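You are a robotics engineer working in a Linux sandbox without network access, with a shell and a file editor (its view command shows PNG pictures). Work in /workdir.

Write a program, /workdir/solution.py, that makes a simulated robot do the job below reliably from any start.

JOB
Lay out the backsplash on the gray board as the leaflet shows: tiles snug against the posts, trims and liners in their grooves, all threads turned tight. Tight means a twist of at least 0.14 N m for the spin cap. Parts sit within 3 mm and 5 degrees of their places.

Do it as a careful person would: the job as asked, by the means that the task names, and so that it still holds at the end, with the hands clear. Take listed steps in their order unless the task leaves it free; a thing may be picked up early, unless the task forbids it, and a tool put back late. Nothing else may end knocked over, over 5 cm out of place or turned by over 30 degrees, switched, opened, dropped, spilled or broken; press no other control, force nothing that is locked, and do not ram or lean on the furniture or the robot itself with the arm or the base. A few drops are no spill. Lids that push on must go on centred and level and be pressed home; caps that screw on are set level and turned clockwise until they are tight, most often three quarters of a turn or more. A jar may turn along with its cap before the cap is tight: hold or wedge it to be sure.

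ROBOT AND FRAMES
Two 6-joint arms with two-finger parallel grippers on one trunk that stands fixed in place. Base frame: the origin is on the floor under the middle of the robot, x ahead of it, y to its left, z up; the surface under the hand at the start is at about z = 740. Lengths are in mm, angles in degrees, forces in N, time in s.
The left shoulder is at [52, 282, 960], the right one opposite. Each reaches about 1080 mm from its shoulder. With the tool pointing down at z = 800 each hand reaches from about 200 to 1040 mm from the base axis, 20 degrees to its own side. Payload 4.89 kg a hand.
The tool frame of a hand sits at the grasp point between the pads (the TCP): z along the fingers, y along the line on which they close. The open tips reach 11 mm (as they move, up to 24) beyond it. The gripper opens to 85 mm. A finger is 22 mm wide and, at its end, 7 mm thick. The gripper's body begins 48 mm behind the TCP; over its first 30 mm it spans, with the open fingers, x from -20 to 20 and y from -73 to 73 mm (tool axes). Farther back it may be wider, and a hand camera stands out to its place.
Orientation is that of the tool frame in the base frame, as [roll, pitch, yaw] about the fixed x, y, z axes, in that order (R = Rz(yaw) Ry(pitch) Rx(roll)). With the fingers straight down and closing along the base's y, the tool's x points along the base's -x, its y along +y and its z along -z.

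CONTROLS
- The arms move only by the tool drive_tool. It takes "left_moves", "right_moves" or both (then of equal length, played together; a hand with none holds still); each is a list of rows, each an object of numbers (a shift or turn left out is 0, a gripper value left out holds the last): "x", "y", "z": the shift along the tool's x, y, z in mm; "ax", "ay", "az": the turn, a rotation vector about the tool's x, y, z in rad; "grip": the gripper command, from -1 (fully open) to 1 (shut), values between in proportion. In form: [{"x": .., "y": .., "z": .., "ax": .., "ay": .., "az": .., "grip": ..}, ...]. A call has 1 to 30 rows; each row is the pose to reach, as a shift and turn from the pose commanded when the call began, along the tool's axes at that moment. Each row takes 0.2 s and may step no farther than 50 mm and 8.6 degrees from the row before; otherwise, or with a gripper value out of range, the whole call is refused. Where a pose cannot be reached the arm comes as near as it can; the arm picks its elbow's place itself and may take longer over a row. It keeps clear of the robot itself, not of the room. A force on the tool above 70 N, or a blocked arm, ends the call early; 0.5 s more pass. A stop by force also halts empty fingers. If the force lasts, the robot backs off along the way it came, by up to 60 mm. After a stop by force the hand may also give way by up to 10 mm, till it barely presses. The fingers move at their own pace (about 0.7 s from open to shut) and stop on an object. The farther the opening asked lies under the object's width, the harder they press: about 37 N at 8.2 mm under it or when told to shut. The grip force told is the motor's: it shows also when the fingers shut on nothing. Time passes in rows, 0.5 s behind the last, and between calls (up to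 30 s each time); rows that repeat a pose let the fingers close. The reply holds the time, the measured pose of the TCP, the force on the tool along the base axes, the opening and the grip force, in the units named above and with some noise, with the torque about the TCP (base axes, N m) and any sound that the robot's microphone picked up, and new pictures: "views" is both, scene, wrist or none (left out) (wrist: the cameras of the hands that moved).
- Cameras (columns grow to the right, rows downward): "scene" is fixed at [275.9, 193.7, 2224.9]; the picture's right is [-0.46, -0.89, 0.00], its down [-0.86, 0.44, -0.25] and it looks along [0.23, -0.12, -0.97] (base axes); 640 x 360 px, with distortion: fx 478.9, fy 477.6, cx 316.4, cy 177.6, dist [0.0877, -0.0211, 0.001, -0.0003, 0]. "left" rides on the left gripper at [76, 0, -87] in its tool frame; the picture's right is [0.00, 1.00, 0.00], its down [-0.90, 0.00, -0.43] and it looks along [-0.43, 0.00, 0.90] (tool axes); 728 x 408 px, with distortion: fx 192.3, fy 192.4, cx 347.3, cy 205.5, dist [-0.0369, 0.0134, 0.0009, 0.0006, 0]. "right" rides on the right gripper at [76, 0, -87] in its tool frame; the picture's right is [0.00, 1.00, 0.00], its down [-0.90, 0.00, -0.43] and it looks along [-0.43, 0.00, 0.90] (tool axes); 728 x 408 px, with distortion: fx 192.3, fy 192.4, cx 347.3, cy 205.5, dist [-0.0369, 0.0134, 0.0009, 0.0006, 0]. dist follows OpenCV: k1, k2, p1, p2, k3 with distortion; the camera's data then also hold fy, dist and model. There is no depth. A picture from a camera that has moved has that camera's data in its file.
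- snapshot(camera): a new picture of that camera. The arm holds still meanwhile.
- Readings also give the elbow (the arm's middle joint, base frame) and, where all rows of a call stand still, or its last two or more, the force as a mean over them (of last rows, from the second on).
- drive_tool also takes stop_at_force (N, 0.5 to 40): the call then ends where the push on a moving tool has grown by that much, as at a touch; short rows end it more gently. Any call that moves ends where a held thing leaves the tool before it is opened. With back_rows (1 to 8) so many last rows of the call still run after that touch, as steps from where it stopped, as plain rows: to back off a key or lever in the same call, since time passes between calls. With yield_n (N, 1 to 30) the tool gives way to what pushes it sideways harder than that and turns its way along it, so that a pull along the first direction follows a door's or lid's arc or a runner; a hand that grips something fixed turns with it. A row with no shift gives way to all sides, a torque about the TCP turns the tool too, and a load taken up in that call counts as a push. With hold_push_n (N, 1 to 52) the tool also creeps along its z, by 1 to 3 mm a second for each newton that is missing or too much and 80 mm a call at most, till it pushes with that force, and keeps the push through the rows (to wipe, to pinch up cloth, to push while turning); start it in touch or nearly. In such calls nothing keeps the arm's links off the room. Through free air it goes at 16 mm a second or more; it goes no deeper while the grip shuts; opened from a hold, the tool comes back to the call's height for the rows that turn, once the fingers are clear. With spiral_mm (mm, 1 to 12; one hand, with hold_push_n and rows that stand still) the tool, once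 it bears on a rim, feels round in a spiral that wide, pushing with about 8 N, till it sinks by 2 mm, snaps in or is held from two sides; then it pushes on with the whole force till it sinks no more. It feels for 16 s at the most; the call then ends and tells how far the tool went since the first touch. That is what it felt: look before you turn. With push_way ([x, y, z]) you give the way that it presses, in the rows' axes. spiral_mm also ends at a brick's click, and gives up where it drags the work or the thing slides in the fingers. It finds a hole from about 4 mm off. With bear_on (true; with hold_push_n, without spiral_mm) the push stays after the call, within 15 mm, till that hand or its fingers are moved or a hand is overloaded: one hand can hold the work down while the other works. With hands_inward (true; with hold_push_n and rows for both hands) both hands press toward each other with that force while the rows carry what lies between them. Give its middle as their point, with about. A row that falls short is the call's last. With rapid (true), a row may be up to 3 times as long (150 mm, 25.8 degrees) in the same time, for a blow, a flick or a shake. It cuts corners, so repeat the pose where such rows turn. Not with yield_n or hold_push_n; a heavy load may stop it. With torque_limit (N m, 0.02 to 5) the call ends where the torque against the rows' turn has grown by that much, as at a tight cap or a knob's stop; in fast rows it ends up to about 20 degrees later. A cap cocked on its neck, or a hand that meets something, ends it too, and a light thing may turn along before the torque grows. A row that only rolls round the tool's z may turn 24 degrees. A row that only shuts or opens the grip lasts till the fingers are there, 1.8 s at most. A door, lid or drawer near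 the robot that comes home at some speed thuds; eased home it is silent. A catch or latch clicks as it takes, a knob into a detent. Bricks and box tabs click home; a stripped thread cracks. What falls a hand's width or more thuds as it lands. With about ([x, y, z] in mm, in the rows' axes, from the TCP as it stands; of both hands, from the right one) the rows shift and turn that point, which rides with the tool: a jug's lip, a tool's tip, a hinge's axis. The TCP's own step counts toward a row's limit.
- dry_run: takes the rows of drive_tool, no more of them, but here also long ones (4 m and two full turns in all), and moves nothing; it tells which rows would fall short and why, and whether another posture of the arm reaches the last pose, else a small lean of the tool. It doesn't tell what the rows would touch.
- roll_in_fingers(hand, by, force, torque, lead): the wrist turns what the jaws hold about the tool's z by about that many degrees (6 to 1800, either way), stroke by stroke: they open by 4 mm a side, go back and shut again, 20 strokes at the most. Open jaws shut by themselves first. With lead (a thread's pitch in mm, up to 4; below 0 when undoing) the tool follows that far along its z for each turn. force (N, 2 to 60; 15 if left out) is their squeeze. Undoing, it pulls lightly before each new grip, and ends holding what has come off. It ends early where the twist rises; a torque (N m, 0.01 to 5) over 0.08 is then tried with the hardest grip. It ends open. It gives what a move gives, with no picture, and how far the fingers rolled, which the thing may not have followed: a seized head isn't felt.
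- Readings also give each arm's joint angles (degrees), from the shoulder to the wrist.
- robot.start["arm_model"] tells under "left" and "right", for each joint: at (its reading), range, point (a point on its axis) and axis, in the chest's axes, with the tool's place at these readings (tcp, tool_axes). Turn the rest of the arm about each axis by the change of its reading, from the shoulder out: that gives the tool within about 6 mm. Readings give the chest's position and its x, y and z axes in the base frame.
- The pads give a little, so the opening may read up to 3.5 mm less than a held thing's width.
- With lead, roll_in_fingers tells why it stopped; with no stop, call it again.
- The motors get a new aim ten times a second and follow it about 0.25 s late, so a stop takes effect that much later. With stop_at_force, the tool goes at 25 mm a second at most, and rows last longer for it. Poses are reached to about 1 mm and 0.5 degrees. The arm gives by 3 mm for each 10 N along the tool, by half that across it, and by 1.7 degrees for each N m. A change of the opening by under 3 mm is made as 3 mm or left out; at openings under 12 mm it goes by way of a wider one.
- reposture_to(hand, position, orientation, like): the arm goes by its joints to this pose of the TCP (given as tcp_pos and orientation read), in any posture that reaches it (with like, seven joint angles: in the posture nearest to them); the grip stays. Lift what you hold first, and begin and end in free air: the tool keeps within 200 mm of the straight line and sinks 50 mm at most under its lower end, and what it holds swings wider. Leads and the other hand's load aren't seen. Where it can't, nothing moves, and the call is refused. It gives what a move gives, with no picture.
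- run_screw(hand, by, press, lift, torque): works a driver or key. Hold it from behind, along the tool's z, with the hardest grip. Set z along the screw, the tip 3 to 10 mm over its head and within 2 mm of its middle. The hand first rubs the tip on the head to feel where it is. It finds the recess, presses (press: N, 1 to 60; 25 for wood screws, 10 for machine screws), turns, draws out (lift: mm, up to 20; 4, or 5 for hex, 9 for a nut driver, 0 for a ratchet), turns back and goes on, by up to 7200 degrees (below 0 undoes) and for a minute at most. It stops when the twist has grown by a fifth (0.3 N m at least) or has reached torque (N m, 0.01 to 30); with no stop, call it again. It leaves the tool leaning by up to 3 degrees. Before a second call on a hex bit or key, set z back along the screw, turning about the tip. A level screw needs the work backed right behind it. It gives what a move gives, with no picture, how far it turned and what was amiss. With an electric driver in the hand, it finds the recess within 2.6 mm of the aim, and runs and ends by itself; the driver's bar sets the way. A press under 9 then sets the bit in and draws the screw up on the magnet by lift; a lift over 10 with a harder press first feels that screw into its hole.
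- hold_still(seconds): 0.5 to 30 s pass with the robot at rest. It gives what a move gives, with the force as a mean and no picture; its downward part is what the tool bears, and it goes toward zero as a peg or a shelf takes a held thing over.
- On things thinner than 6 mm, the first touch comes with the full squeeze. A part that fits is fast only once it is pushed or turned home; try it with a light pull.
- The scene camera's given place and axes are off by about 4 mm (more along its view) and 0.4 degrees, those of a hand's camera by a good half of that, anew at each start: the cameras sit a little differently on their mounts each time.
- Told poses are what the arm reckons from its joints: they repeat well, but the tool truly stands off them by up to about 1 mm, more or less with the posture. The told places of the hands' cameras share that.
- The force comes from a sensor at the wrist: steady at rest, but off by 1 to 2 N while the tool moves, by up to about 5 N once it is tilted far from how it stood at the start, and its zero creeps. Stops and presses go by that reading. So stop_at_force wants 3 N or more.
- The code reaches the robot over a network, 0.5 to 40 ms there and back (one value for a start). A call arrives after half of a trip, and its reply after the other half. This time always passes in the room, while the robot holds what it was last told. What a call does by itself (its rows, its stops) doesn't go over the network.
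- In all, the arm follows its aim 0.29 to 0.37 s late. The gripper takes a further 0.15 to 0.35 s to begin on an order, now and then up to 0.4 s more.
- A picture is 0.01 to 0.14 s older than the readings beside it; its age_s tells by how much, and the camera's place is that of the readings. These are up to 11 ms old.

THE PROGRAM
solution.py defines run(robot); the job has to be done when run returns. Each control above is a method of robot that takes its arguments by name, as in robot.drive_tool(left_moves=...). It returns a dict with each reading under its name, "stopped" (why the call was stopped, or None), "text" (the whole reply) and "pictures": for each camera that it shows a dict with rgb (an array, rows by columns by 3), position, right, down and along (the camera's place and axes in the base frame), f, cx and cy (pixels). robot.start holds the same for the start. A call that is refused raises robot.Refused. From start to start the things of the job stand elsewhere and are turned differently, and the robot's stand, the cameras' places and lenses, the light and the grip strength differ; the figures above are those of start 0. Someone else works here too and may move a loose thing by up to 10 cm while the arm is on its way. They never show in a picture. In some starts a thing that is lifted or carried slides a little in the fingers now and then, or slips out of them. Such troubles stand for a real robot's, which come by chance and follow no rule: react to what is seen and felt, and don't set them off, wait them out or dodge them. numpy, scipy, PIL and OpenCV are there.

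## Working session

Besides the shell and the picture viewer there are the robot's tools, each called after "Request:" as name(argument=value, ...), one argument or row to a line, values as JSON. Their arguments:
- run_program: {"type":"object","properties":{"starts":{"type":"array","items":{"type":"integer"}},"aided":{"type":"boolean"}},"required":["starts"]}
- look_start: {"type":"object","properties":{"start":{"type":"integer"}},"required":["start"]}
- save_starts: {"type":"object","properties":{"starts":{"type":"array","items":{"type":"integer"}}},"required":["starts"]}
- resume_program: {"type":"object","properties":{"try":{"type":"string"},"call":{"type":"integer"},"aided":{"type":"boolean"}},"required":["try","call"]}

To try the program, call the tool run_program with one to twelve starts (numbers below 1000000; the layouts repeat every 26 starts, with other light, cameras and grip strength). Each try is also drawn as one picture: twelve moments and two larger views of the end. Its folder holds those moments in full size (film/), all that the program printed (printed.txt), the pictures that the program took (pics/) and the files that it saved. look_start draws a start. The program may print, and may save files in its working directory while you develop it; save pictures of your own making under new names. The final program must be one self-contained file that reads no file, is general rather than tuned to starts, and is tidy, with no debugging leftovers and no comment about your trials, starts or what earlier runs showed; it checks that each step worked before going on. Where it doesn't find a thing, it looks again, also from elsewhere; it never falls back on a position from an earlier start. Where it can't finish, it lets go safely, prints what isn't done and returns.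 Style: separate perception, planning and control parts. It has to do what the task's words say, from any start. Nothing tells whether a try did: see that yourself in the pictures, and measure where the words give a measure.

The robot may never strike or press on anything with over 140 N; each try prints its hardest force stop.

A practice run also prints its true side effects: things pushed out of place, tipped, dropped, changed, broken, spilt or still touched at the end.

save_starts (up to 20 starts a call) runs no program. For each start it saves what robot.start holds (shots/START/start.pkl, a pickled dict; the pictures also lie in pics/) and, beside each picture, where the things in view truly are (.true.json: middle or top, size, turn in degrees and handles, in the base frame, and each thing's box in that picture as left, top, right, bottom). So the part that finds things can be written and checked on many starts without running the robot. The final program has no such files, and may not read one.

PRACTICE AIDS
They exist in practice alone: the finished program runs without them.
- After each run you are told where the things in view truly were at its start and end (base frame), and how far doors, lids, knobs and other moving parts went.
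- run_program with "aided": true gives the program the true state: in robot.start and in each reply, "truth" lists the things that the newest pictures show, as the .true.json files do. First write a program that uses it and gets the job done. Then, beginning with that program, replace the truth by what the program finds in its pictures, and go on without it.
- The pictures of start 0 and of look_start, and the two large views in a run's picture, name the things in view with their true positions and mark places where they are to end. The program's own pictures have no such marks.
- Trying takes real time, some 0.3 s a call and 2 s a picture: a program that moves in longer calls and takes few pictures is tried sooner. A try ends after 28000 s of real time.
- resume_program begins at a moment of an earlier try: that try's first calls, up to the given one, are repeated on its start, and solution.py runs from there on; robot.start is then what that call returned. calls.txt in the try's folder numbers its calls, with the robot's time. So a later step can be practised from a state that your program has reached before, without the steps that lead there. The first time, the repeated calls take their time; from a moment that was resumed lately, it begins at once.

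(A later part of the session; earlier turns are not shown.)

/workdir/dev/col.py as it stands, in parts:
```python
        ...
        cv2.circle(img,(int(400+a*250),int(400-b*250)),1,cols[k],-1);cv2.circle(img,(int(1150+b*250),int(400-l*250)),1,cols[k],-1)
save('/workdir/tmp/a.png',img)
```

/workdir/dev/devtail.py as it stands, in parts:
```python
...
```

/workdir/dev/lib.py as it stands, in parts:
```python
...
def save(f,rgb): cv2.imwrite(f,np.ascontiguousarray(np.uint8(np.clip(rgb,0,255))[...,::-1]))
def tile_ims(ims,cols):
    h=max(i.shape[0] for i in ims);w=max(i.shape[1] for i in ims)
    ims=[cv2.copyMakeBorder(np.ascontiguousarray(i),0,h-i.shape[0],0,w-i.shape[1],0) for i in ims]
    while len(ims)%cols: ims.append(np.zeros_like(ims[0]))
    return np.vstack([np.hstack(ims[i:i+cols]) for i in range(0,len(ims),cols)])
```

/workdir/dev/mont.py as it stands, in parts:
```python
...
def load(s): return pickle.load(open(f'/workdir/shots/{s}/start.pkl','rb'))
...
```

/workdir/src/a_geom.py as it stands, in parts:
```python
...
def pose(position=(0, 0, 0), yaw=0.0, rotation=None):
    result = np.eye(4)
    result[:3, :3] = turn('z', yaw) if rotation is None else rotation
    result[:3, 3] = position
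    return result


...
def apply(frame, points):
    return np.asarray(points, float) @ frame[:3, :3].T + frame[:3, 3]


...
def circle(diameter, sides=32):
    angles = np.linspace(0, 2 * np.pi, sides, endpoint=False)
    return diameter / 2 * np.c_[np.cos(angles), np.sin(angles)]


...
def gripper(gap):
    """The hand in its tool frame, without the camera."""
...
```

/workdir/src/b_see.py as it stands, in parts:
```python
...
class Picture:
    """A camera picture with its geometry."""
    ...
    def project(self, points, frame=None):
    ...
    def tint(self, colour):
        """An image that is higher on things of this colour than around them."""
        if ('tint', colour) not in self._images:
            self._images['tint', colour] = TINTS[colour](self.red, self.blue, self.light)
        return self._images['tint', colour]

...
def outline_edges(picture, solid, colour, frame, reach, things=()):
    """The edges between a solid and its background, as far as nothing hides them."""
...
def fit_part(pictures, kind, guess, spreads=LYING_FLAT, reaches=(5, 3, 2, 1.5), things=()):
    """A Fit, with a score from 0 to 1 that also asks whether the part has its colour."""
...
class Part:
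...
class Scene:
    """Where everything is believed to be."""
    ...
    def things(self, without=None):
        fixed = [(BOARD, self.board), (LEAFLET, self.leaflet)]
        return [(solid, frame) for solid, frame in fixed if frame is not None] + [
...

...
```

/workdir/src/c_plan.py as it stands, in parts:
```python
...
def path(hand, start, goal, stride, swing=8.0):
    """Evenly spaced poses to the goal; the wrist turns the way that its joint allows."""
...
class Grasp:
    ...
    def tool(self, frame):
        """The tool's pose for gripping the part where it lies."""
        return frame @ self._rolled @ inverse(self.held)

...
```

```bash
        print('Not done: ' + (', '.join(missing) or 'all of it') if missing or not self.slots else 'Done.')


def run(robot):
    job = Job(robot)
    try:
        job.prepare()
        job.work()
    except Setback as setback:
        print(f'Giving up: {setback}')
    job.finish()
E
python3 - <<'E'
c=open('/workdir/src/c_plan.py').read()
c=c.replace("""SET_OUT = 11.0    # a tile is set down so far from its place, clear of the posts' fins
""","""SET_OUT = 11.0    # a tile is set down so far from its place, clear of the posts' fins
SURVEYS = (    # rounds of views for the left hand, mirrored for the right: place, yaw and lean
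    [((540, 330, 990), 0, 0), ((740, 330, 990), 0, 0), ((880, 330, 990), 0, 15)],
    [((420, 480, 930), 20, 0), ((680, 540, 930), 20, 0), ((900, 450, 940), 0, 25), ((800, 150, 970), 0, 15),
     ((620, 150, 950), -30, 0), ((400, 150, 930), -30, 0)])
""")
i,j=c.index("class Part:"),c.index("class Slot:")
c=c[:i]+c[j:]
i,j=c.index("class Scene:"),c.index("def posture(")
c=c[:i]+c[j:]
c=c.replace("""    def landing(self):""","""    def assign(self, part):
        \"\"\"Notes which part has been put here; None makes that part a loose one again.\"\"\"
        if self.part:
            self.part.slot = None
        self.part, self.done = part, False
        if part:
            part.slot = self

    def landing(self):""")
c=c.replace("""                   key=lambda step: np.linalg.norm(step[3:]))
""","""                   key=lambda step: np.linalg.norm(step[3:]))

    def holds(self, frame):
        \"\"\"Whether a part at this pose sits well in the place.\"\"\"
        error = self.error(frame)
        turned = np.linalg.norm(error[3:5] if self.kind is CAP else error[3:])
        return np.linalg.norm(error[:3]) < 2.4 and turned < 4
""")
open('/workdir/src/c_plan.py','w').write(c)
b=open('/workdir/src/b_see.py').read()
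b+='''

SURE = 0.4    # the score from which a fit counts as the part


class Part:
    def __init__(self, kind, frame):
        self.kind, self.pose = kind, frame
        self.slot = None     # where it has been put
        self.lost = False    # it is no longer at its pose


class Scene:
    """Where everything is believed to be."""

    def __init__(self):
        self.board = self.leaflet = None
        self.parts = []

    def things(self, without=None):
        fixed = [(BOARD, self.board), (LEAFLET, self.leaflet)]
        return [(solid, frame) for solid, frame in fixed if frame is not None] + [
            (part.kind.solid, part.pose) for part in self.parts if part is not without and not part.lost]

    def loose(self, kind):
        return [part for part in self.parts if part.kind is kind and not part.slot and not part.lost]


def align(picture, scene):
    """The small level move of a camera that brings the board, if it is near, to its known place."""
    board = scene.board
    eye = apply(inverse(board), picture.eye)
    if eye[2] < 260 and (abs(eye[:2]) < np.array(BOARD_SIZE) / 2 + 70).all():
        fit = fit_board(picture, board, np.array([1, 1, 0.01, 0.001, 0.001, 0.15]), things=scene.things()[1:])
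        log('align', step_between(board, fit.pose)[[0, 1, 5]], round(fit.support, 2), round(fit.amount))  # DEV
        if fit.amount > 25 and fit.support > 0.35:
            return board @ inverse(fit.pose)
    return np.eye(4)


def add_missing(scene, slots, pictures, area=WORK_AREA):
    """Adds parts that the places need and the scene lacks, as far as the pictures show them."""
    for kind in (LONG_TRIM, TILES['yellow'], TILES['teal'], TILES['white'], SHORT_TRIM, LINER, CAP, POST):
        count = sum(slot.kind is kind for slot in slots) - sum(part.kind is kind for part in scene.parts)
        if count > 0:
            scene.parts += [Part(kind, fit.pose) for fit in find_parts(pictures, kind, count, area, scene.things())]


def in_view(picture, part, things):
    """Whether the picture should show the part well."""
    core = apply(part.pose, part.kind.skin.core)
    sight = picture.eye - part.pose[:3, 3]
    return np.linalg.norm(sight) < min(450, 1.8 * sight[2]) and picture.shows(core, things).mean() > 0.7


def review(scene, pictures, wanted=None):
    """Brings the loose parts in view up to date; one that is gone is looked for near by."""
    for part in sorted(scene.parts, key=lambda part: part is not wanted):
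        things = scene.things(part)
        near = [picture for picture in pictures if part is wanted or in_view(picture, part, things)]
        if part.slot or part.lost or not near:
            continue
        fit = fit_part(near, part.kind, part.pose, things=things)
        if fit.score < SURE:
            log('review', part.kind.name, part.pose[:2, 3], round(fit.score, 2), round(fit.fill, 2))  # DEV
            area = (part.pose[:2, 3], 140 + part.kind.length / 2)
            fit = max([fit] + find_parts(pictures, part.kind, 1, area, things), key=lambda fit: fit.score)
            log('   then', fit.pose[:2, 3], round(fit.score, 2))  # DEV
        if fit.score > 0.75 * SURE:
            part.pose = fit.pose
        elif part is wanted or fit.fill < 0.3:
            part.lost = True


def confirm(scene, part, far, near):
    """Whether the part still lies where the far picture showed it; if so its pose is refined."""
    things = scene.things(part)
    check = fit_part([near], part.kind, part.pose, things=things)
    change = step_between(part.pose, check.pose)
    log('confirm', round(check.score, 2), change[[0, 1, 5]])  # DEV
    if check.score < 0.75 * SURE or np.linalg.norm(change[:2]) > 4:
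        return False
    part.pose = fit_part([far, near], part.kind, check.pose, reaches=(3, 2, 1.5), things=things).pose
    return True


def fit_held(pictures, kind, tool, held, things):
    """The part's pose in the fingers, which may have changed in the plane of their pads."""
    spreads = np.array([2, 0.3, 1, 0.7, 2, 4 if kind.small else 0.3])
    fit = fit_part(pictures, kind, tool @ held, spreads, things=things)
    log('fit_held', round(fit.score, 2), round(fit.amount))  # DEV
    return inverse(tool) @ fit.pose if fit.score > 0.75 * SURE else held


def fit_placed(pictures, part, things):
    """A Fit for a part on the board, which may sit high or askew."""
    return fit_part(pictures, part.kind, part.pose, np.array([3, 3, 0.7, 1, 1, 4]), things=things)
'''
open('/workdir/src/b_see.py','w').write(b)
E
cat > dev/devtail.py <<'E'


# ---- DEV wrapper: logging, recording and replay
import pickle, time, os, glob, json
np.set_printoptions(precision=2, suppress=True, linewidth=200)
_S = {'n': 0, 't': 0, 'truth': [], 'log': None}
_NAMES = {'leveling post': POST, 'teal glazed tile': TILES['teal'], 'white glazed tile': TILES['white'], 'yellow glazed tile': TILES['yellow'], 'brass edge trim': LONG_TRIM, 'pencil liner': LINER, 'short end trim': SHORT_TRIM, 'spin cap': CAP}
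_print = print
def log(*a):
    a = [round(float(x), 2) if isinstance(x, (float, np.floating)) else x for x in a]
    _print(f"[{_S['n']} {_S['t']:.0f}]", *a, file=_S['log'], flush=True)
def print(*a):
    log('!!', *a)
    if _S['log']: _print(f"[{_S['n']}]", *a)
def truth_of(part):
    mid = apply(part.pose, [0, 0, part.kind.height / 2])
    c = [t for t in _S['truth'] if _NAMES.get(t['name']) is part.kind]
    if not c: return ''
    t = min(c, key=lambda t: np.linalg.norm(t['centre'] - mid))
    return f"T{np.round(t['centre'] - mid, 1)} y{wrap(t['yaw'] - yaw_of(part.pose), part.kind.period):.1f} t{t['tilt']}"
class Recorder:
    def __init__(s, robot, replay=None, upto=0):
        s.robot, s.calls, s.upto, s.replay = robot, [], upto, replay
        s.Refused = robot.Refused if robot else RuntimeError
        if replay:
            s.old = []
            with open(replay + '/record.pkl', 'rb') as f:
                try:
                    while True: s.old.append(pickle.load(f))
                except EOFError: pass
        s.start = s.unpack(s.old[0][2]) if replay else robot.start
        s.out = open('record.pkl', 'wb') if robot else None
        s.keep('start', {}, s.start)
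    def unpack(s, r):
        r = dict(r)
        r['pictures'] = {c: dict(p, rgb=cv2.imdecode(p['rgb'], 1)) for c, p in r.get('pictures', {}).items()}
        return r
    def keep(s, name, k, r):
        if s.out:
            q = dict(r); q['pictures'] = {c: dict(p, rgb=cv2.imencode('.png', p['rgb'])[1]) for c, p in r.get('pictures', {}).items()}
            pickle.dump((name, k, q), s.out); s.out.flush()
    def __getattr__(s, name):
        def call(**k):
            if s.replay and _S['n'] < s.upto:
                if _S['n'] + 1 >= len(s.old): raise SystemExit('end of record')
                old = s.old[_S['n'] + 1]
                if old[0] != name or {x for x in k if 'moves' in x} != {x for x in old[1] if 'moves' in x}: raise SystemExit(f"replay differs at {_S['n'] + 1}: {name} {list(k)} vs {old[0]} {list(old[1])}")
                r = s.unpack(old[2])
            else:
                r = getattr(s.robot, name)(**k)
            _S['n'] += 1; _S['t'] = r.get('time_s', _S['t'])
            if r.get('truth') and r.get('pictures'): _S['truth'] = r['truth']
            s.keep(name, k, r)
            if r.get('stopped') and 'asked' not in r['stopped']: log('STOP', r['stopped'])
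            for l in r.get('text', '').split('\n'):
                if 'sound' in l or 'short' in l: log('TEXT', l[:200])
            return r
        return call
_run = run
REPLAY = None
def run(robot):
    _S['log'] = open('log.txt', 'w')
    _run(Recorder(robot, *(REPLAY or ())))
E
cat > dev/build.py <<'E'
# build.py final | dev [replay_dir upto]
import sys,glob
src=''.join(open(f).read() for f in sorted(glob.glob('/workdir/src/*.py')))
if sys.argv[1]=='final':
    src=''.join(l for l in src.splitlines(True) if not l.rstrip().endswith('# DEV'))
else:
    src+=open('/workdir/dev/devtail.py').read()
    if len(sys.argv)>2: src=src.replace('REPLAY = None',f"REPLAY = ('/workdir/{sys.argv[2]}', {sys.argv[3]})")
compile(src,'s','exec')
open('/workdir/solution.py','w').write(src)
E
cat > dev/lib.py <<'E'
import glob,pickle,sys,time,json
for f in sorted(glob.glob('/workdir/src/*.py'))+['/workdir/dev/devtail.py']: exec(compile(open(f).read(),f,'exec'))
print=_print
def toolof(r,h): return pose(r[h+'_tcp_pos'],rotation=turn('xyz',r[h+'_orientation']))
def tool_from_cam(d):
    cam=pose(d['position'],rotation=np.c_[d['right'],d['down'],d['along']])
    a=np.arctan2(0.43,0.903)
    m=pose([76,0,-87],rotation=np.c_[[0,1,0],[-np.cos(a),0,-np.sin(a)],[-np.sin(a),0,np.cos(a)]])
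    return cam@inverse(m)
def picof(r,mount=np.zeros(6),h=None,gap=85):
    h=h or list(r['pictures'])[0]
    d=r['pictures'][h];t=tool_from_cam(d)
    p=Picture(d,np.eye(4),mount,[(gripper(gap),t)]);p.tool=t
    return p
def snap(d,n,**k):
    r=pickle.load(open(f'{d}/snap_{n}.pkl','rb')); return picof(r,**k),r
def save(f,rgb): cv2.imwrite(f,np.ascontiguousarray(np.uint8(np.clip(rgb,0,255))[...,::-1]))
def tile_ims(ims,cols):
    h=max(i.shape[0] for i in ims);w=max(i.shape[1] for i in ims)
    ims=[cv2.copyMakeBorder(np.ascontiguousarray(i),0,h-i.shape[0],0,w-i.shape[1],0) for i in ims]
    while len(ims)%cols: ims.append(np.zeros_like(ims[0]))
    return np.vstack([np.hstack(ims[i:i+cols]) for i in range(0,len(ims),cols)])
E
cat > dev/t5.py <<'E'
from lib import *
for s in map(int,sys.argv[1:]):
    t0=time.time();ps=[snap(f'runs/008_start{s}',n)[0] for n in ['sv%d'%k for k in range(6)]+['mid','leaf']]
    sc=Scene();sc.board=find_board(ps[:6]);sc.leaflet=find_leaflet(ps,sc.board)
    slots=plan_slots(sc.board,read_pattern(ps[-1],sc.leaflet))
    add_missing(sc,slots,ps)
    out=[];t0=time.time()
    for sl in slots:
        p=min(sc.loose(sl.kind),key=lambda p:np.linalg.norm(p.pose[:3,3]-sl.pose[:3,3]))
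        th=sc.things(p);g=plan_grasp(p.kind,p.pose,sl,th)
        if g is None: out.append(sl.name+' NOGRASP');continue
        v=plan_view(g.hand,p.pose[:3,3],yaw_of(g.tool(p.pose)@DOWN),115,th)
        if v is None: out.append(sl.name+' NOVIEW')
        elif not plan_route(g.hand,v,shifted(g.hover(p.pose),4*UP),g.gap,sc.things()): out.append(sl.name+' NOROUTE to hover')
        t=g.tool(p.pose);w=p.kind.grip_width;st=plan_hover(t,w,th,p,g.held)
        if not g.serves(sl):
            so=plan_stopover(g.hand,p,g.held,sl,th)
            r=so is not None and plan_route(g.hand,st,plan_hover(so@inverse(g.held),w,th,p,g.held),w,th,p,g.held)
            out.append(f"{sl.name}{p.pose[:2,3].round()} {g.hand[0]} lean {180-tilt_of(t):.0f} roll {np.degrees(np.arcsin(t[2,1])):.0f} gap {g.gap} h {g.height:.0f} -> {None if so is None else so[:2,3]} {r and len(r)}")
        else:
            held=shifted(g.held,[0,0,BAR_HOLD-g.height]) if p.kind in BARS else g.held
            goal=plan_hover(landing_tools(g.hand,sl,held)[0],w,th,p,held)
            r=plan_route(g.hand,plan_hover(p.pose@inverse(held),w,th,p,held),goal,w,th,p,held)
            if not r or g.gap<p.kind.grip_width+22 or len(r)>3 or g.height!=p.kind.pinch_heights[0]: out.append(f"{sl.name} gap {g.gap} h {g.height} route {r and len(r)}")
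        p.pose=sl.pose;sl.assign(p)
    print(s,len(sc.parts),round(time.time()-t0),'\n   '+'\n   '.join(out))
E
python3 dev/t5.py 2 11 31 34 26 13
```

```text
2 19 11 
   left spin cap[1029. -230.] r lean 24 roll 0 gap 44 h 12 -> [ 900. -240.] 3
   left short trim[973. 345.] l lean 6 roll -6 gap 34 h 6 -> [900. 360.] 3
   right short trim[1026. -402.] r lean 12 roll 12 gap 34 h 8 -> [ 900. -390.] 3
   long trim gap 34 h 14.0 route 3
   right liner[920. -82.] r lean 8 roll -0 gap 38 h 6 -> [880. -90.] 3
11 19 10 
   middle spin cap[1071. -284.] r lean 32 roll -0 gap 44 h 14 -> [ 900. -300.] 3
   left short trim[996. 324.] l lean 8 roll -0 gap 34 h 6 -> [900. 330.] 3
   left liner gap 38 h 14.0 route 2
31 19 10 
   left spin cap gap 44 h 14.0 route 2
   left short trim[1016.  360.] l lean 8 roll 0 gap 34 h 6 -> [900. 360.] 3
   right short trim[1029. -288.] r lean 14 roll -12 gap 34 h 9 -> [ 900. -300.] 3
   long trim gap 34 h 14.0 route 3
   right liner[ 955. -104.] r lean 6 roll -6 gap 38 h 6 -> [ 900. -120.] 3
34 19 10 
   left short trim[1013.  382.] l lean 12 roll -12 gap 34 h 8 -> [900. 390.] 3
   right short trim[1033. -325.] r lean 25 roll -6 gap 34 h 10 -> [ 900. -330.] 3
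   long trim gap 34 h 14.0 route 3
   right liner[925. -68.] r lean 8 roll -0 gap 38 h 6 -> [880. -60.] 3
26 19 10 
   right short trim[1038. -151.] r lean 32 roll 0 gap 26 h 20 -> [ 900. -240.] 2
13 19 10 
   left spin cap[ 965. -147.] r lean 16 roll -0 gap 44 h 11 -> [ 860. -210.] 3
   left short trim[1020.  405.] l lean 8 roll 0 gap 34 h 6 -> [900. 420.] 3
   right short trim[ 996. -258.] r lean 8 roll 0 gap 34 h 6 -> [ 900. -270.] 3
```

```bash
cd /workdir && python3 dev/build.py dev
```

```text
(no output)
```

Request:
run_program(
  starts=[1],
  aided=true,
)

```text
start 1: the program ran to its end; ended at 1401 s after 923 calls; force stops 0; side effects: none; picture: runs/015_start1/film.png
truly, at the start (base frame, mm): leveling post middle [648.0, 418.0, 758.0], turned -78.0 degrees; leveling post middle [873.0, 442.0, 758.0], turned 108.0 degrees; leveling post middle [756.0, 437.0, 758.0], turned 92.0 degrees; teal glazed tile middle [672.0, 328.0, 746.0], turned -97.0 degrees; white glazed tile middle [747.0, -341.0, 746.0], turned -93.0 degrees; white glazed tile middle [541.0, 294.0, 746.0], turned 65.0 degrees; yellow glazed tile middle [676.0, -319.0, 746.0], turned -88.0 degrees; white glazed tile middle [845.0, 284.0, 746.0], turned -105.0 degrees; yellow glazed tile middle [471.0, -323.0, 746.0], turned -6.0 degrees; teal glazed tile middle [758.0, 328.0, 746.0], turned -90.0 degrees; teal glazed tile middle [833.0, -347.0, 746.0], turned -110.0 degrees; brass edge trim middle [804.0, -66.0, 752.0], turned -91.0 degrees; pencil liner middle [880.0, 109.0, 752.0], turned -106.0 degrees; short end trim middle [947.0, 279.0, 752.0], turned 139.0 degrees; pencil liner middle [895.0, -121.0, 752.0], turned 78.0 degrees; short end trim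 middle [786.0, -490.0, 752.0], turned -72.0 degrees
truly, at the end (base frame, mm): leveling post middle [680.0, -113.0, 767.0], turned 89.0 degrees; teal glazed tile middle [652.0, 145.0, 758.0], turned 90.0 degrees; white glazed tile middle [651.0, -61.0, 758.0], turned 90.0 degrees; white glazed tile middle [652.0, 42.0, 758.0], turned -90.0 degrees; yellow glazed tile middle [651.0, -165.0, 758.0], turned 89.0 degrees; white glazed tile middle [707.0, 145.0, 758.0], turned 90.0 degrees; yellow glazed tile middle [707.0, 42.0, 758.0], turned 90.0 degrees; teal glazed tile middle [707.0, -165.0, 758.0], turned 90.0 degrees; teal glazed tile middle [707.0, -61.0, 758.0], turned -90.0 degrees; brass edge trim middle [804.0, -66.0, 752.0], turned -91.0 degrees; pencil liner middle [880.0, 109.0, 752.0], turned -106.0 degrees; short end trim middle [674.0, 270.0, 752.0], turned -180.0 degrees; pencil liner middle [895.0, -121.0, 752.0], turned 78.0 degrees; short end trim middle [786.0, -490.0, 752.0], turned -72.0 degrees; spin cap middle [680.0, 93.0, 778.0], turned -173.0 degrees; spin cap middle [680.0, -113.0, 778.0], turned 8.0 degrees
[611] left short trim: the left short trim does not sit right
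[700] left short trim: the left short trim does not go in
[767] left short trim: the left short trim does not go in
[839] left short trim: the left short trim does not go in
[911] left short trim: the left short trim does not go in
[923] Not done: left short trim, right short trim, long trim, left liner, right liner
```

```bash
cd /workdir; ls -la runs/015_start1 | head -20; sed -n 1,75p runs/015_start1/log.txt | cut -c1-190
```

```text
total 44208
drwxr-xr-x  4 agent agent     4096 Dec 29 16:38 .
drwxr-xr-x 25 agent agent     4096 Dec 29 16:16 ..
-rw-r--r--  1 agent agent    21150 Jan  1  1970 calls.txt
drwxr-xr-x  2 agent agent     4096 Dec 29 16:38 film
-rw-r--r--  1 agent agent  1436950 Jan  1  1970 film.png
-rw-r--r--  1 agent agent    21513 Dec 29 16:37 log.txt
drwxr-xr-x  2 agent agent    12288 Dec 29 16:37 pics
-rw-r--r--  1 agent agent      380 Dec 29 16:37 printed.txt
-rw-r--r--  1 agent agent 43660889 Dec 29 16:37 record.pkl
-rw-r--r--  1 agent agent    78702 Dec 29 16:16 solution.py
[17 22] touch left -0.58 [0.1 0.  1. ]
[26 35] calibrated left [ 1.79  0.8  -0.09  0.04 -0.04  0.08] [679.87  -9.28 752.16] -0.0 0.1 1.0
[32 53] touch right -0.59 [-0.6 -0.1  1. ]
[41 65] calibrated right [-0.28 -0.12  0.96 -0.24 -0.13 -0.13] [679.66 -10.15 752.16] -0.0 0.11 1.0
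[43 69] pattern ['teal', 'white', 'white', 'yellow', 'white', 'yellow', 'teal', 'teal'] 19 parts
[43 69] == left post
[48 90] confirm 0.95 [ 0.01 -0.06  0.32]
[48 90] take post left [648.68 418.42 740.04] 12 gap 30 height 17.0 lean 0 T[-0.7 -0.4 -0.5] y0.3 t0
[56 101] align [0.5  0.14 0.03] 0.99 392
[56 101] fit_held 0.9 28
[56 101] held [-0.55  0.57 -0.44 -0.15 -1.12 -0.94] T[ 0.3 -0.1  0.8] y0.4 t0
[61 107] lowered [ 0.12  0.23 -2.66 -0.03 -0.21 -0.23] [-0.3  0.1  0.8] [ 0.   -0.02  0.  ]
[64 112] rubbed 1.0 [ 0.07 -0.48  0.34  0.07 -0.01 -0.23] [-0.2  1.   0.7] [-0.04 -0.05 -0.02]
[68 117] align [-0.35  0.09 -0.01] 1.0 440
[68 117] inspect 0.97 [-0.16 -0.32 -0.34 -0.18 -0.73 -0.04] T[ 0.2 -0.2 -0.3] y-0.2 t0
[68 117] == middle post
[72 122] confirm 0.97 [0.34 0.41 0.19]
[72 122] take post left [756.35 436.86 740.01] 2 gap 30 height 17.0 lean 0 T[-0.4  0.1 -0.5] y-0.4 t0
[80 135] align [ 0.   -0.16  0.01] 0.99 475
[80 135] fit_held 0.76 27
[80 135] held [-0.48  0.49 -0.35 -0.14 -0.15 -1.33] T[ 0.4 -0.8 -0.1] y1.2 t0
[87 143] lowered [ 0.61 -0.1   0.59 -0.06  0.05  0.15] [0.3 0.5 0.8] [-0.1   0.    0.01]
[91 147] align [0.03 0.03 0.01] 1.0 509
[91 147] inspect 0.93 [-0.16 -0.18 -0.52  0.02 -0.4   0.05] T[ 0.8 -0.6 -0.1] y0.2 t0
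[91 147] == right post
[95 152] confirm 0.99 [-0.09  0.1   0.91]
[95 152] take post left [872.97 441.77 739.99] 18 gap 30 height 17.0 lean 0 T[ 0.   0.2 -0.5] y-0.5 t0
[105 167] align [ 0.16  0.01 -0.03] 1.0 417
[105 167] fit_held 0.49 28
[105 167] held [ 0.25  0.57 -0.37 -0.07 -1.21 -1.08] T[ 0.4 -0.8  0.6] y0.9 t0
[111 174] lowered [-0.7  -0.22 -2.88 -0.31 -0.11 -0.11] [-0.4  0.3  0.5] [-0.02  0.02  0.  ]
[114 179] rubbed 1.0 [ 1.22  0.52  0.47  0.09 -0.61 -0.11] [0.2 0.3 0.3] [-0.04 -0.04  0.  ]
[118 183] align [-0.16 -0.39 -0.01] 1.0 464
[118 183] inspect 0.95 [-0.29  0.21 -0.4  -0.03 -1.3   0.06] T[ 1.1 -1.2 -0.2] y-0.1 t0
[118 183] == front tile 1 (teal)
[120 187] align [-0.21  0.77  0.02] 1.0 99
[122 189] align [ 0.44  0.14 -0.01] 0.8 59
[122 189] confirm 1.0 [ 0.17  0.55 -0.01]
[122 189] take teal tile left [671.82 328.21 739.52] 83 gap 72 height 3.0 lean 0 T[ 0.2 -0.2  0.5] y-0.0 t0
[130 202] align [-0.1  -0.73 -0.01] 1.0 179
[130 202] fit_held 0.87 79
[130 202] held [-0.36  0.44 -0.98 -0.31 -0.58  0.03] T[-0.1 -0.2  1.2] y0.1 t0
[137 212] lowered [ 0.63 -0.23  1.32  0.21 -0.38  0.17] [0.  0.6 0.3] [-0.09  0.    0.  ]
[146 226] pushed [-0.    0.48  0.14  0.1   0.5  -0.  ] [-0.4  0.  -0.4]
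[150 229] align [-0.53  0.11  0.05] 1.0 265
[150 229] inspect 0.87 [-0.39  0.37 -0.14  0.76  0.25 -0.25] T[-0.4  0.8 -0.2] y0.0 t0
[150 229] == front tile 2 (white)
[152 232] align [ 0.58  0.46 -0.03] 1.0 150
[154 234] align [-0.44 -0.03 -0.03] 0.99 108
[154 234] confirm 1.0 [ 0.13 -0.18  0.03]
[154 234] take white tile left [540.46 294.38 739.56] 65 gap 72 height 3.0 lean 0 T[ 0.5 -0.4  0.4] y0.3 t0
[162 246] align [ 0.19 -0.51 -0.03] 1.0 158
[162 246] fit_held 0.6 63
[162 246] held [-0.56  0.38 -0.64 -0.13 -0.57 -0.14] T[ 0.4 -0.5  1.8] y-0.2 t1
[167 254] lowered [-0.22  0.4   1.13  0.13 -0.37 -0.2 ] [-0.5  0.7  1.4] [-0.12 -0.07  0.  ]
[176 268] pushed [ 0.13  0.1  -0.26 -0.1   0.   -0.05] [-0.5  0.3  0. ]
[180 272] align [-0.08 -0.05  0.05] 1.0 298
[180 272] inspect 1.0 [ 0.52  0.06 -0.09  0.54 -0.08  0.04] T[-0.4 -0.2 -0.2] y0.0 t0
[180 272] == front tile 3 (white)
[184 282] align [ 0.01 -0.95  0.02] 0.99 126
[186 284] align [ 0.4   0.07 -0.  ] 0.83 64
[186 284] confirm 1.0 [-0.28  0.16  0.07]
[186 284] take white tile right [ 746.34 -340.    739.43] 86 gap 64 height 3.0 lean 0 T[ 0.7 -1.   0.6] y0.5 t0
[194 297] align [-0.46  1.12 -0.1 ] 1.0 171
[194 297] fit_held 0.57 73
[194 297] held [ 0.38 -0.59 -0.36  0.17  0.69  0.14] T[-0.  -1.1  0.5] y-0.0 t1
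[197 303] lowered [-0.03 -0.11  1.08  0.07 -0.49 -0.02] [-0.2 -1.   0.7] [ 0.16 -0.01  0.01]
[204 315] pushed [ 0.23  0.02 -0.07  0.1   0.1  -0.18] [-0.5 -1.3  0.7]
[208 318] align [-0.14 -0.34  0.09] 1.0 299
[208 318] inspect 1.0 [ 0.06  0.92 -0.26  0.45 -0.18  0.31] T[-1.4 -0.2 -0.2] y0.0 t0
[215 326] pushed [-0.93  0.06  0.33  0.1   0.1  -0.1 ] [-0.7 -0.6  0. ]
[219 330] align [ 0.2   0.35 -0.01] 1.0 298
[219 330] inspect 1.0 [-0.1  -0.11 -0.21  0.36  0.12 -0.06] T[-0.4 -0.2 -0.2] y0.0 t0
[219 330] == front tile 4 (yellow)
[221 333] align [ 0.09 -0.68  0.02] 1.0 138
```

View /workdir/runs/015_start1/film.png

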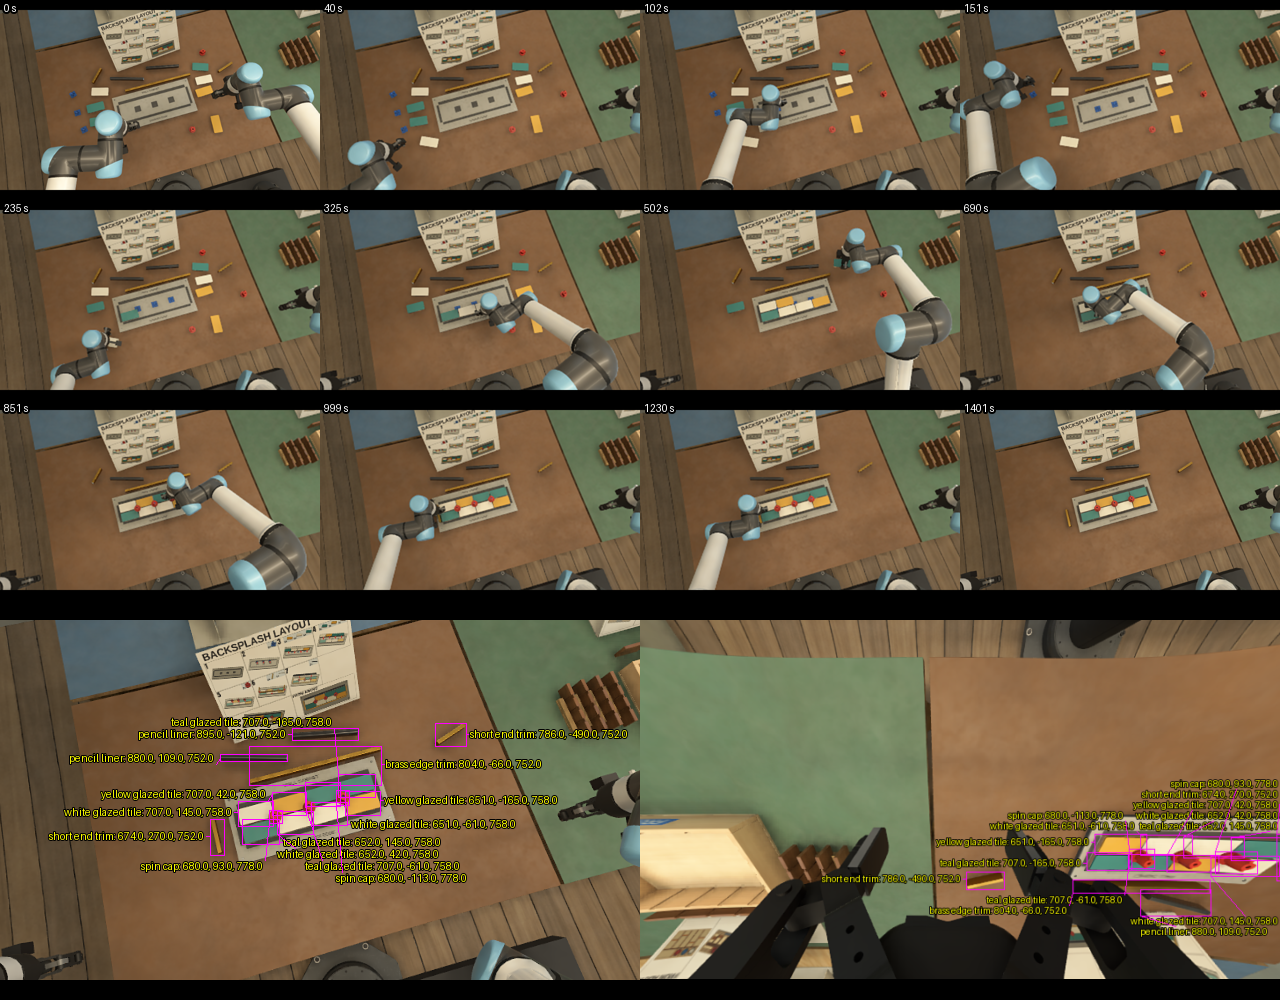

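```bash
cd /workdir && grep -n "" runs/015_start1/log.txt | sed -n '75,260p' | grep -v "align\|confirm\|stroke" | cut -d: -f2- | cut -c1-160
```

```text
[223 335] take yellow tile right [ 675.89 -317.79  740.  ] 92 gap 72 height 3.0 lean 0 T[ 0.1 -1.2  0. ] y0.1 t0
[232 349] fit_held 0.42 81
[232 349] held [-0.61 -0.74 -1.55  0.28  0.76  0.01] T[-0.2 -0.8  1.4] y0.3 t1
[239 359] lowered [-0.59  0.17  1.41  0.29 -0.26 -0.08] [ 0.6 -1.5  2.1] [0.26 0.12 0.  ]
[248 373] pushed [-0.09 -0.15  0.33  0.    0.2  -0.27] [-0.8 -0.2  0.2]
[252 376] inspect 0.97 [-0.38  1.2  -0.07  0.38  0.02  0.21] T[-0.4 -1.2 -0.2] y0.0 t0
[259 384] pushed [ 0.23 -0.06  0.73 -0.    0.1   0.27] [-0.3 -0.7  0.5]
[263 388] inspect 0.96 [-0.5   1.28 -0.04  0.13  0.11  0.14] T[-0.4 -1.2 -0.2] y0.0 t0
[270 396] pushed [-0.04  0.04  0.33  0.1   0.2  -0.19] [ 0.  -1.   0.2]
[274 400] inspect 0.96 [-0.53  1.14 -0.05  0.35 -0.1   0.3 ] T[-0.4 -1.2 -0.2] y0.0 t0
[274 400] == back tile 1 (white)
[280 411] take white tile left [844.38 283.96 739.66] 75 gap 72 height 3.0 lean 0 T[0.6 0.  0.3] y0.3 t0
[288 424] fit_held 0.92 83
[288 424] held [-0.72  0.29 -0.56 -0.06 -0.22 -0.14] T[ 0.5 -0.6  0.8] y0.0 t0
[293 431] lowered [-0.01  0.13  0.86 -0.04 -0.32 -0.06] [-0.4 -0.5  0.9] [ 0.06 -0.04  0.01]
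[298 441] pushed [-0.01 -0.22 -0.06 -0.1   0.1   0.3 ] [0.3 0.2 0.8]
[302 445] inspect 1.0 [ 0.27 -0.41 -0.4   0.05 -0.18 -0.27] T[ 0.6 -0.2 -0.2] y0.0 t0
[302 445] == back tile 2 (yellow)
[307 453] take yellow tile right [ 471.16 -322.49  740.3 ] 174 gap 72 height 3.0 lean 0 T[-0.2 -0.5 -0.3] y0.1 t0
[316 466] fit_held 0.15 77
[316 466] held [0. 0. 0. 0. 0. 0.] T[ 0.  -0.5 -0.7] y-0.2 t0
[321 474] lowered [ 0.06 -0.28 -0.85  0.4  -0.   -0.21] [ 0.2 -0.3  0.7] [0.03 0.01 0.01]
[326 484] pushed [-0.18  0.64  0.24  0.    0.   -0.01] [ 0.9 -0.1  0.9]
[330 488] inspect 0.97 [ 0.65  0.04  0.1  -0.48  0.07  0.04] T[ 0.6 -0.2 -0.2] y0.0 t0
[330 488] == back tile 3 (teal)
[334 493] take teal tile right [ 832.62 -346.13  739.44] 71 gap 72 height 3.0 lean 0 T[ 0.4 -0.9  0.6] y-0.5 t0
[342 505] fit_held 0.96 81
[342 505] held [ 0.55  0.49 -0.74 -0.42  0.15  0.32] T[ 0.3 -0.9  0.8] y-0.1 t0
[348 513] lowered [ 0.52  0.04  1.15  0.02 -0.05 -0.02] [-1.1  0.2  2.8] [-0.13 -0.12 -0.03]
[357 528] pushed [ 0.19  0.08  0.34 -0.    0.2   0.1 ] [ 0.1 -0.2  0.7]
[361 531] inspect 0.94 [-0.54  0.4  -0.05  0.18  0.04  0.08] T[-0.4 -1.2 -0.2] y0.0 t0
[361 531] == back tile 4 (teal)
[367 543] take teal tile left [758.11 328.66 739.38] 90 gap 72 height 3.0 lean 0 T[-0.1 -0.7  0.6] y0.4 t0
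[375 557] fit_held 0.93 83
[375 557] held [-0.88  0.55 -0.3  -0.08 -0.21  0.14] T[-0.  -0.1  1.1] y-0.3 t0
[379 563] lowered [-0.42 -0.06  0.67 -0.12  0.19  0.12] [-0.5  1.   1.1] [-0.12 -0.05  0.01]
[385 574] pushed [-0.36 -0.27  0.14  0.1   0.    0.06] [0.4 0.3 0.7]
[389 578] inspect 0.96 [-0.17 -1.34 -0.08  0.02  0.35 -0.37] T[ 0.6 -0.2 -0.2] y0.0 t0
[396 587] pushed [-0.27 -0.19 -0.26  0.1   0.    0.09] [0.2 0.5 0.8]
[400 590] inspect 0.96 [-0.34 -1.13  0.01 -0.06  0.42 -0.26] T[ 0.6 -1.2 -0.2] y0.0 t0
[407 599] pushed [ 0.24 -0.19 -0.36 -0.4  -0.2   0.09] [-0.5  0.2  0.9]
[411 602] inspect 0.97 [-0.38 -0.42 -0.03 -0.07  0.24 -0.04] T[ 0.6 -1.2 -0.2] y0.0 t0
[411 602] == left spin cap
[417 615] take spin cap right [ 477.53 -179.34  740.36] 126 gap 44 height 8.0 lean 0 
[425 628] fit_held 0.48 15
[425 628] held [ 0.23 -0.04  0.11  0.14  0.36  0.99] 
[432 637] lowered [-0.02  0.   -6.81 -0.17  0.14  0.14] [ 0.2 -1.   2.6] [ 0.07 -0.03  0.  ]
[432 637] cap at 6.81
[461 715] tight? [ 0.04 -0.01  0.22] 2.01 20.9
[466 720] inspect 0.77 [  0.75  -0.24  -0.06   0.    -0.07 -13.54] 
[466 720] == middle spin cap
[471 727] take spin cap right [ 922.25 -389.98  740.12] 75 gap 44 height 8.0 lean 0 
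[481 742] fit_held 0.53 17
[481 742] held [-0.24  0.   -0.03 -0.07 -0.6   0.73] 
[486 750] lowered [-0.12  0.43 -6.54  0.16  0.2   0.19] [ 0.6 -0.4  1.6] [0.04 0.05 0.  ]
[486 750] cap at 6.54
[519 828] tight? [ 0.07 -0.02  0.21] -2.46 21.6
[524 832] inspect 0.84 [ 0.87 -0.16 -0.01 -0.13 -0.17  1.01] 
[524 832] == right spin cap
[528 837] take spin cap right [ 596.91 -538.83  740.03] 151 gap 44 height 8.0 lean 0 
[538 851] fit_held 0.67 20
[538 851] held [ 0.12 -0.08 -0.02  0.08  0.17  0.63] 
[545 861] lowered [ 0.04  0.71 -6.25  0.08  0.03 -0.  ] [0.9 0.2 1.4] [-0.05  0.08  0.  ]
[545 861] cap at 6.25
[576 934] tight? [ 0.   -0.09  0.22] 0.85 22.1
[581 938] inspect 0.83 [ 0.88 -0.03  0.09 -0.09 -0.12  1.6 ] 
[581 938] == left short trim
[586 948] take short trim left [949.7  279.16 739.78] 139 gap 34 height 4.0 lean 0 T[-2.7 -0.2  0.2] y0.1 t0
[599 964] fit_held 0.59 32
[599 964] held [ 0.07 -0.14 -0.12  0.4  -0.64  0.09] T[-1.5  0.   0.5] y0.0 t1
[607 974] lowered [-0.39 -0.18  0.1  -0.    0.04  0.02] [-0.6  0.7  1.5] [-0.08 -0.03  0.02]
[611 978] inspect 0.85 [-2.61 -0.3   0.02  0.02  0.19 -0.21] T[-1.3 -0.  -0.1] y0.0 t0
[611 978] !! left short trim: the left short trim does not sit right
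[613 980] == left short trim
[617 990] take short trim left [677.78 204.08 749.19] 178 gap 34 height 15.88 lean 6 T[ 1.2 -1.1 -0.2] y2.0 t0
[629 1006] aside [680. 270.] 0.53
[632 1009] == left short trim
[636 1013] take short trim left [684.62 269.4  740.11] 178 gap 34 height 4.0 lean 0 T[-3.6 -0.4 -0.1] y-0.1 t0
[647 1025] fit_held 0.55 30
[647 1025] held [-0.58 -0.33  0.12  0.7  -0.64  0.09] T[-4.4  0.2 -0.6] y0.4 t0
[654 1034] lowered [-0.34  0.23 -4.08 -0.2  -0.16  0.06] [-0.2  0.8  1.4] [-0.12 -0.02  0.01]
[657 1038] rubbed 1.0 [ 0.06 -0.87 -3.7  -0.2   0.34  0.07] [-0.3  0.6  1.9] [-0.09 -0.01  0.  ]
[660 1044] rubbed 1.6 [ 0.87 -1.68 -3.32  0.1   0.64 -0.23] [-0.5  0.9  1.4] [-0.14 -0.04  0.01]
[663 1049] rubbed 2.4 [-0.23  0.91 -2.68  0.1   0.64 -0.23] [-0.4  0.6  1.5] [-0.1  -0.02  0.01]
[666 1051] fit_held 0.57 31
[666 1051] held [-0.26  0.06 -0.01 -0.26  0.05  0.08] T[-5.2 -0.6 -0. ] y-0.2 t0
[672 1058] lowered [ 0.04  0.64 -2.87 -0.06  0.2  -0.23] [0.4 1.  1.9] [-0.15  0.07  0.  ]
[675 1063] rubbed 1.0 [ 0.04 -0.56 -2.88 -0.26  0.19  0.07] [-0.3  0.4  2. ] [-0.09  0.    0.01]
[678 1068] rubbed 1.6 [ 0.55 -0.37 -1.88 -0.06  0.49 -0.13] [-0.6  0.8  1.4] [-0.11 -0.03  0.  ]
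[681 1074] rubbed 2.4 [ 0.66  0.02 -1.38 -0.06  0.49  0.07] [-0.1  0.2  0.8] [-0.05 -0.01  0.02]
[684 1076] fit_held 0.51 28
[684 1076] held [-0.41 -0.23  0.01  0.45 -0.29  0.01] T[-5.3  0.   0.6] y0.0 t1
[690 1083] lowered [-0.15 -0.17 -1.9  -0.01  0.18  0.04] [-0.3  0.5  2.1] [-0.05 -0.01  0.05]
[693 1088] rubbed 1.0 [-0.25 -0.17 -1.8   0.08  0.08 -0.36] [0.3 1.2 1.1] [-0.16  0.05 -0.01]
[696 1093] rubbed 1.6 [-0.15 -0.08 -1.4   0.08  0.39 -0.86] [-0.2  0.7  0.8] [-0.09 -0.01  0.01]
[699 1098] rubbed 2.4 [-0.65 -0.28 -1.4  -0.11 -0.02  0.04] [-0.4  0.6  1.1] [-0.09 -0.13  0.  ]
[700 1099] !! left short trim: the left short trim does not go in
[705 1106] aside [680. 270.] 1.46
[709 1110] == left short trim
[713 1114] take short trim left [679.06 269.87 740.1 ] 179 gap 34 height 4.0 lean 0 T[-4.1  0.1 -0.1] y0.5 t0
```

```bash
cd /workdir && df -h . | tail -1; ls runs/015_start1/pics | wc -l; ls runs/015_start1/pics | tail -3; python3 - <<'E'
d=open('dev/devtail.py').read()
d=d.replace("_run = run\n","""_look = Job.look
def _dump_look(job, hand):
    p = _look(job, hand)
    state = dict(n=_S['n'], hand=hand.name, frame=p.frame, told=p.told, tool=hand.tool, gap=hand.gap, held=hand.held, caller=[sys._getframe(k).f_code.co_name for k in (1, 2)],
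                 hands=[(round(h.gap), h.tool) for h in job.hands.values()], board=job.scene.board, leaflet=job.scene.leaflet,
                 parts=[(q.kind.name, q.pose, q.slot and q.slot.name, q.lost, q is hand.load) for q in job.scene.parts])
    with open('looks.pkl', 'ab') as f: pickle.dump(state, f)
    return p
Job.look = _dump_look
_run = run
""").replace("import pickle, time, os, glob, json","import pickle, time, os, glob, json, sys")
open('dev/devtail.py','w').write(d)
E
cat >> dev/lib.py <<'E'
KINDS={k.name:k for k in [POST,CAP,*TILES.values(),*BARS]}
def loadall(f):
    out=[]
    with open(f,'rb') as h:
        try:
            while True: out.append(pickle.load(h))
        except EOFError: pass
    return out
class Run:
    def __init__(s,d):
        s.d=d if '/' in d else glob.glob(f'/workdir/runs/{d}*')[0]; s.rec=loadall(s.d+'/record.pkl'); s.looks={l['n']:l for l in loadall(s.d+'/looks.pkl')}
    def get(s,n):
        l=s.looks[n]; r=s.rec[n][2]; d=r['pictures'][l['hand']]; d=dict(d,rgb=cv2.imdecode(d['rgb'],1))
        p=Picture(d,np.eye(4),np.zeros(6),[(gripper(g),t) for g,t in l['hands']]); p.frame,p.told=l['frame'],l['told']
        p.tool,p.held,p.truth,p.caller,p.n,p.gap=l['tool'],l['held'],r.get('truth',[]),l['caller'],n,l['gap']
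        sc=Scene(); sc.board,sc.leaflet=l['board'],l['leaflet']; p.load=None
        for k,f,sl,lost,held in l['parts']:
            q=Part(KINDS[k],f); q.slot,q.lost=sl,lost; sc.parts.append(q)
            if held: p.load=q
        _S['truth']=p.truth
        return p,sc
def overlay(p,kind,frame,things=(),reach=3,scale=4,pad=25,extra=None):
    e=outline_edges(p,kind.skin,kind.colour,frame,reach,things)
    px=p.project(apply(frame,kind.solid.corners)); lo=np.clip(px.min(0)-pad,0,p.size-30).astype(int); hi=np.clip(px.max(0)+pad,30,p.size).astype(int)
    src=p.rgb if extra is None else np.dstack([extra]*3)
    im=cv2.resize(np.uint8(np.clip(src[lo[1]:hi[1],lo[0]:hi[0]],0,255)),None,fx=scale,fy=scale,interpolation=cv2.INTER_CUBIC)
    T=lambda q:tuple(np.int32((q-lo+0.5)*scale).tolist())
    for m,f,st in zip(p.project(apply(frame,e.points)),e.pixels,e.strength):
        cv2.circle(im,T(m),1,(0,255,0),-1)
        if st>0: cv2.circle(im,T(f),1,(255,0,255),-1)
    return np.ascontiguousarray(im[::-1,::-1])
E
cat > dev/rp.py <<'E'
# rp.py RUN [current]: replays a run offline, writing looks.pkl
import sys,os,glob
d=glob.glob(f'/workdir/runs/{sys.argv[1]}*')[0]
src=open(d+'/solution.py' if len(sys.argv)<3 else '/workdir/solution.py').read()
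src=src[:src.index('# ---- DEV wrapper')]+open('/workdir/dev/devtail.py').read()
os.chdir(d if len(sys.argv)<3 else '/workdir/tmp')
if os.path.exists('looks.pkl'): os.remove('looks.pkl')
exec(src)
_S['log']=open('/workdir/tmp/replay.txt','w')
_run(Recorder(None,d,10**6))
E
time python3 dev/rp.py 015; grep stroke runs/015_start1/log.txt | head -30
```

```text
/dev/vda        252G  2.0G   80G   3% /
210
943_left.png
959_left.json
959_left.png
[611] left short trim: the left short trim does not sit right
[700] left short trim: the left short trim does not go in
[767] left short trim: the left short trim does not go in
[839] left short trim: the left short trim does not go in
[911] left short trim: the left short trim does not go in
[923] Not done: left short trim, right short trim, long trim, left liner, right liner
[433 641] stroke 99 [0.46 0.19 6.11] [-0.02 -0.11  0.02] 22.1
[437 647] stroke 0 [-0.04  0.19  6.11] [ 0.01 -0.03 -0.02] 22.1
[438 655] stroke 180 [ 0.16 -0.01  5.11] [ 0.16 -0.1   0.02] 22.1
[441 660] stroke 0 [-0.14  0.29  5.51] [0.04 0.08 0.01] 22.1
[442 665] stroke 180 [ 0.16 -0.11  4.11] [ 0.05 -0.11  0.02] 22.1
[445 670] stroke 0 [-0.14 -0.11  5.01] [ 0.05 -0.04  0.  ] 22.1
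[446 676] stroke 180 [ 0.46 -0.01  3.81] [-0.01 -0.06  0.03] 22.1
[450 682] stroke 0 [0.06 0.19 3.71] [0.08 0.04 0.  ] 22.1
[451 687] stroke 179 [ 0.46 -0.01  2.51] [ 0.03 -0.16  0.02] 22.1
[454 692] stroke 0 [0.06 0.09 3.21] [ 0.17 -0.01 -0.02] 22.1
[455 699] stroke 180 [ 0.06 -0.01  1.91] [ 0.03 -0.07  0.03] 22.1
[458 704] stroke 0 [-0.24  0.19  2.61] [-0.02 -0.11 -0.02] 22.1
[487 754] stroke 106 [-0.4  -0.48  5.54] [ 0.08 -0.08  0.03] 22.1
[492 762] stroke 0 [0.1  0.52 4.94] [0.09 0.04 0.  ] 22.1
[493 767] stroke 180 [-0.    0.32  3.94] [0.1  0.12 0.01] 22.1
[496 772] stroke 0 [0.1  0.22 4.24] [ 0.02  0.04 -0.01] 22.1
[497 779] stroke 180 [-0.    0.32  2.94] [0.12 0.16 0.01] 22.1
[501 786] stroke 0 [0.1  0.22 2.54] [0.04 0.06 0.  ] 22.1
[502 791] stroke 180 [-0.1   0.02  1.24] [0.11 0.22 0.02] 22.1
[506 798] stroke 0 [0.1  0.12 1.44] [ 0.05  0.17 -0.02] 22.1
[507 804] stroke 180 [-0.2   0.22  0.04] [0.18 0.08 0.02] 22.1
[511 810] stroke 0 [ 0.3   0.22 -0.36] [ 0.09  0.   -0.01] 22.1
[512 815] stroke 180 [-0.6   0.02 -1.56] [0.06 0.21 0.03] 22.1
[516 822] stroke 0 [-0.   -0.18 -2.06] [0.08 0.05 0.  ] 21.6
[546 865] stroke 114 [-0.71  0.4   5.65] [0.02 0.04 0.03] 22.1
[550 871] stroke 0 [0.19 0.1  5.65] [-0.04 -0.02  0.  ] 22.1
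[551 876] stroke 180 [-0.11  0.3   4.45] [-0.03  0.02  0.03] 22.1
[556 884] stroke 0 [0.09 0.4  3.95] [0.01 0.03 0.  ] 22.1
[557 889] stroke 180 [-0.21  0.2   2.95] [0.05 0.07 0.01] 22.1
[560 894] stroke 0 [-0.11  0.3   3.75] [ 0.03  0.13 -0.02] 22.1
real	0m49.639s
user	0m53.312s
sys	0m0.696s
```

```bash
cd /workdir && cat > dev/t6.py <<'E'
from lib import *
R=Run('015');ims=[]
for n in (584,586,611,634,636,647):
    if n not in R.looks: print(n,[k for k in R.looks if abs(k-n)<5]);continue
    p,sc=R.get(n)
    q=min((q for q in sc.parts if q.kind is SHORT_TRIM),key=lambda q:np.linalg.norm(q.pose[:3,3]-p.tool[:3,3]))
    f=fit_part([p],q.kind,q.pose,things=sc.things(q));q.pose=f.pose
    print(n,f.score,truth_of(q))
    ims.append(overlay(p,q.kind,q.pose,sc.things(q),scale=3))
    ims.append(overlay(p,q.kind,q.pose,sc.things(q),scale=3,extra=80+150*p.tint('brass')))
save('tmp/a.png',tile_ims(ims,6))
E
python3 dev/t6.py
```

```text
584 0.9379630480362928 T[-2.7 -0.4  0.1] y0.2 t0
586 0.7346597745578438 T[-2.9  0.5  0.1] y0.2 t0
611 0.8514843959977869 T[ 1.8  0.1 -0.1] y0.2 t0
634 0.9141004200954506 T[-1.9 -0.7 -0. ] y-0.1 t0
636 0.9003923910266547 T[-3.6 -0.3 -0.1] y-0.1 t0
647 0.5373318495144315 T[-4.4 -0.1 -0.5] y0.2 t0
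```

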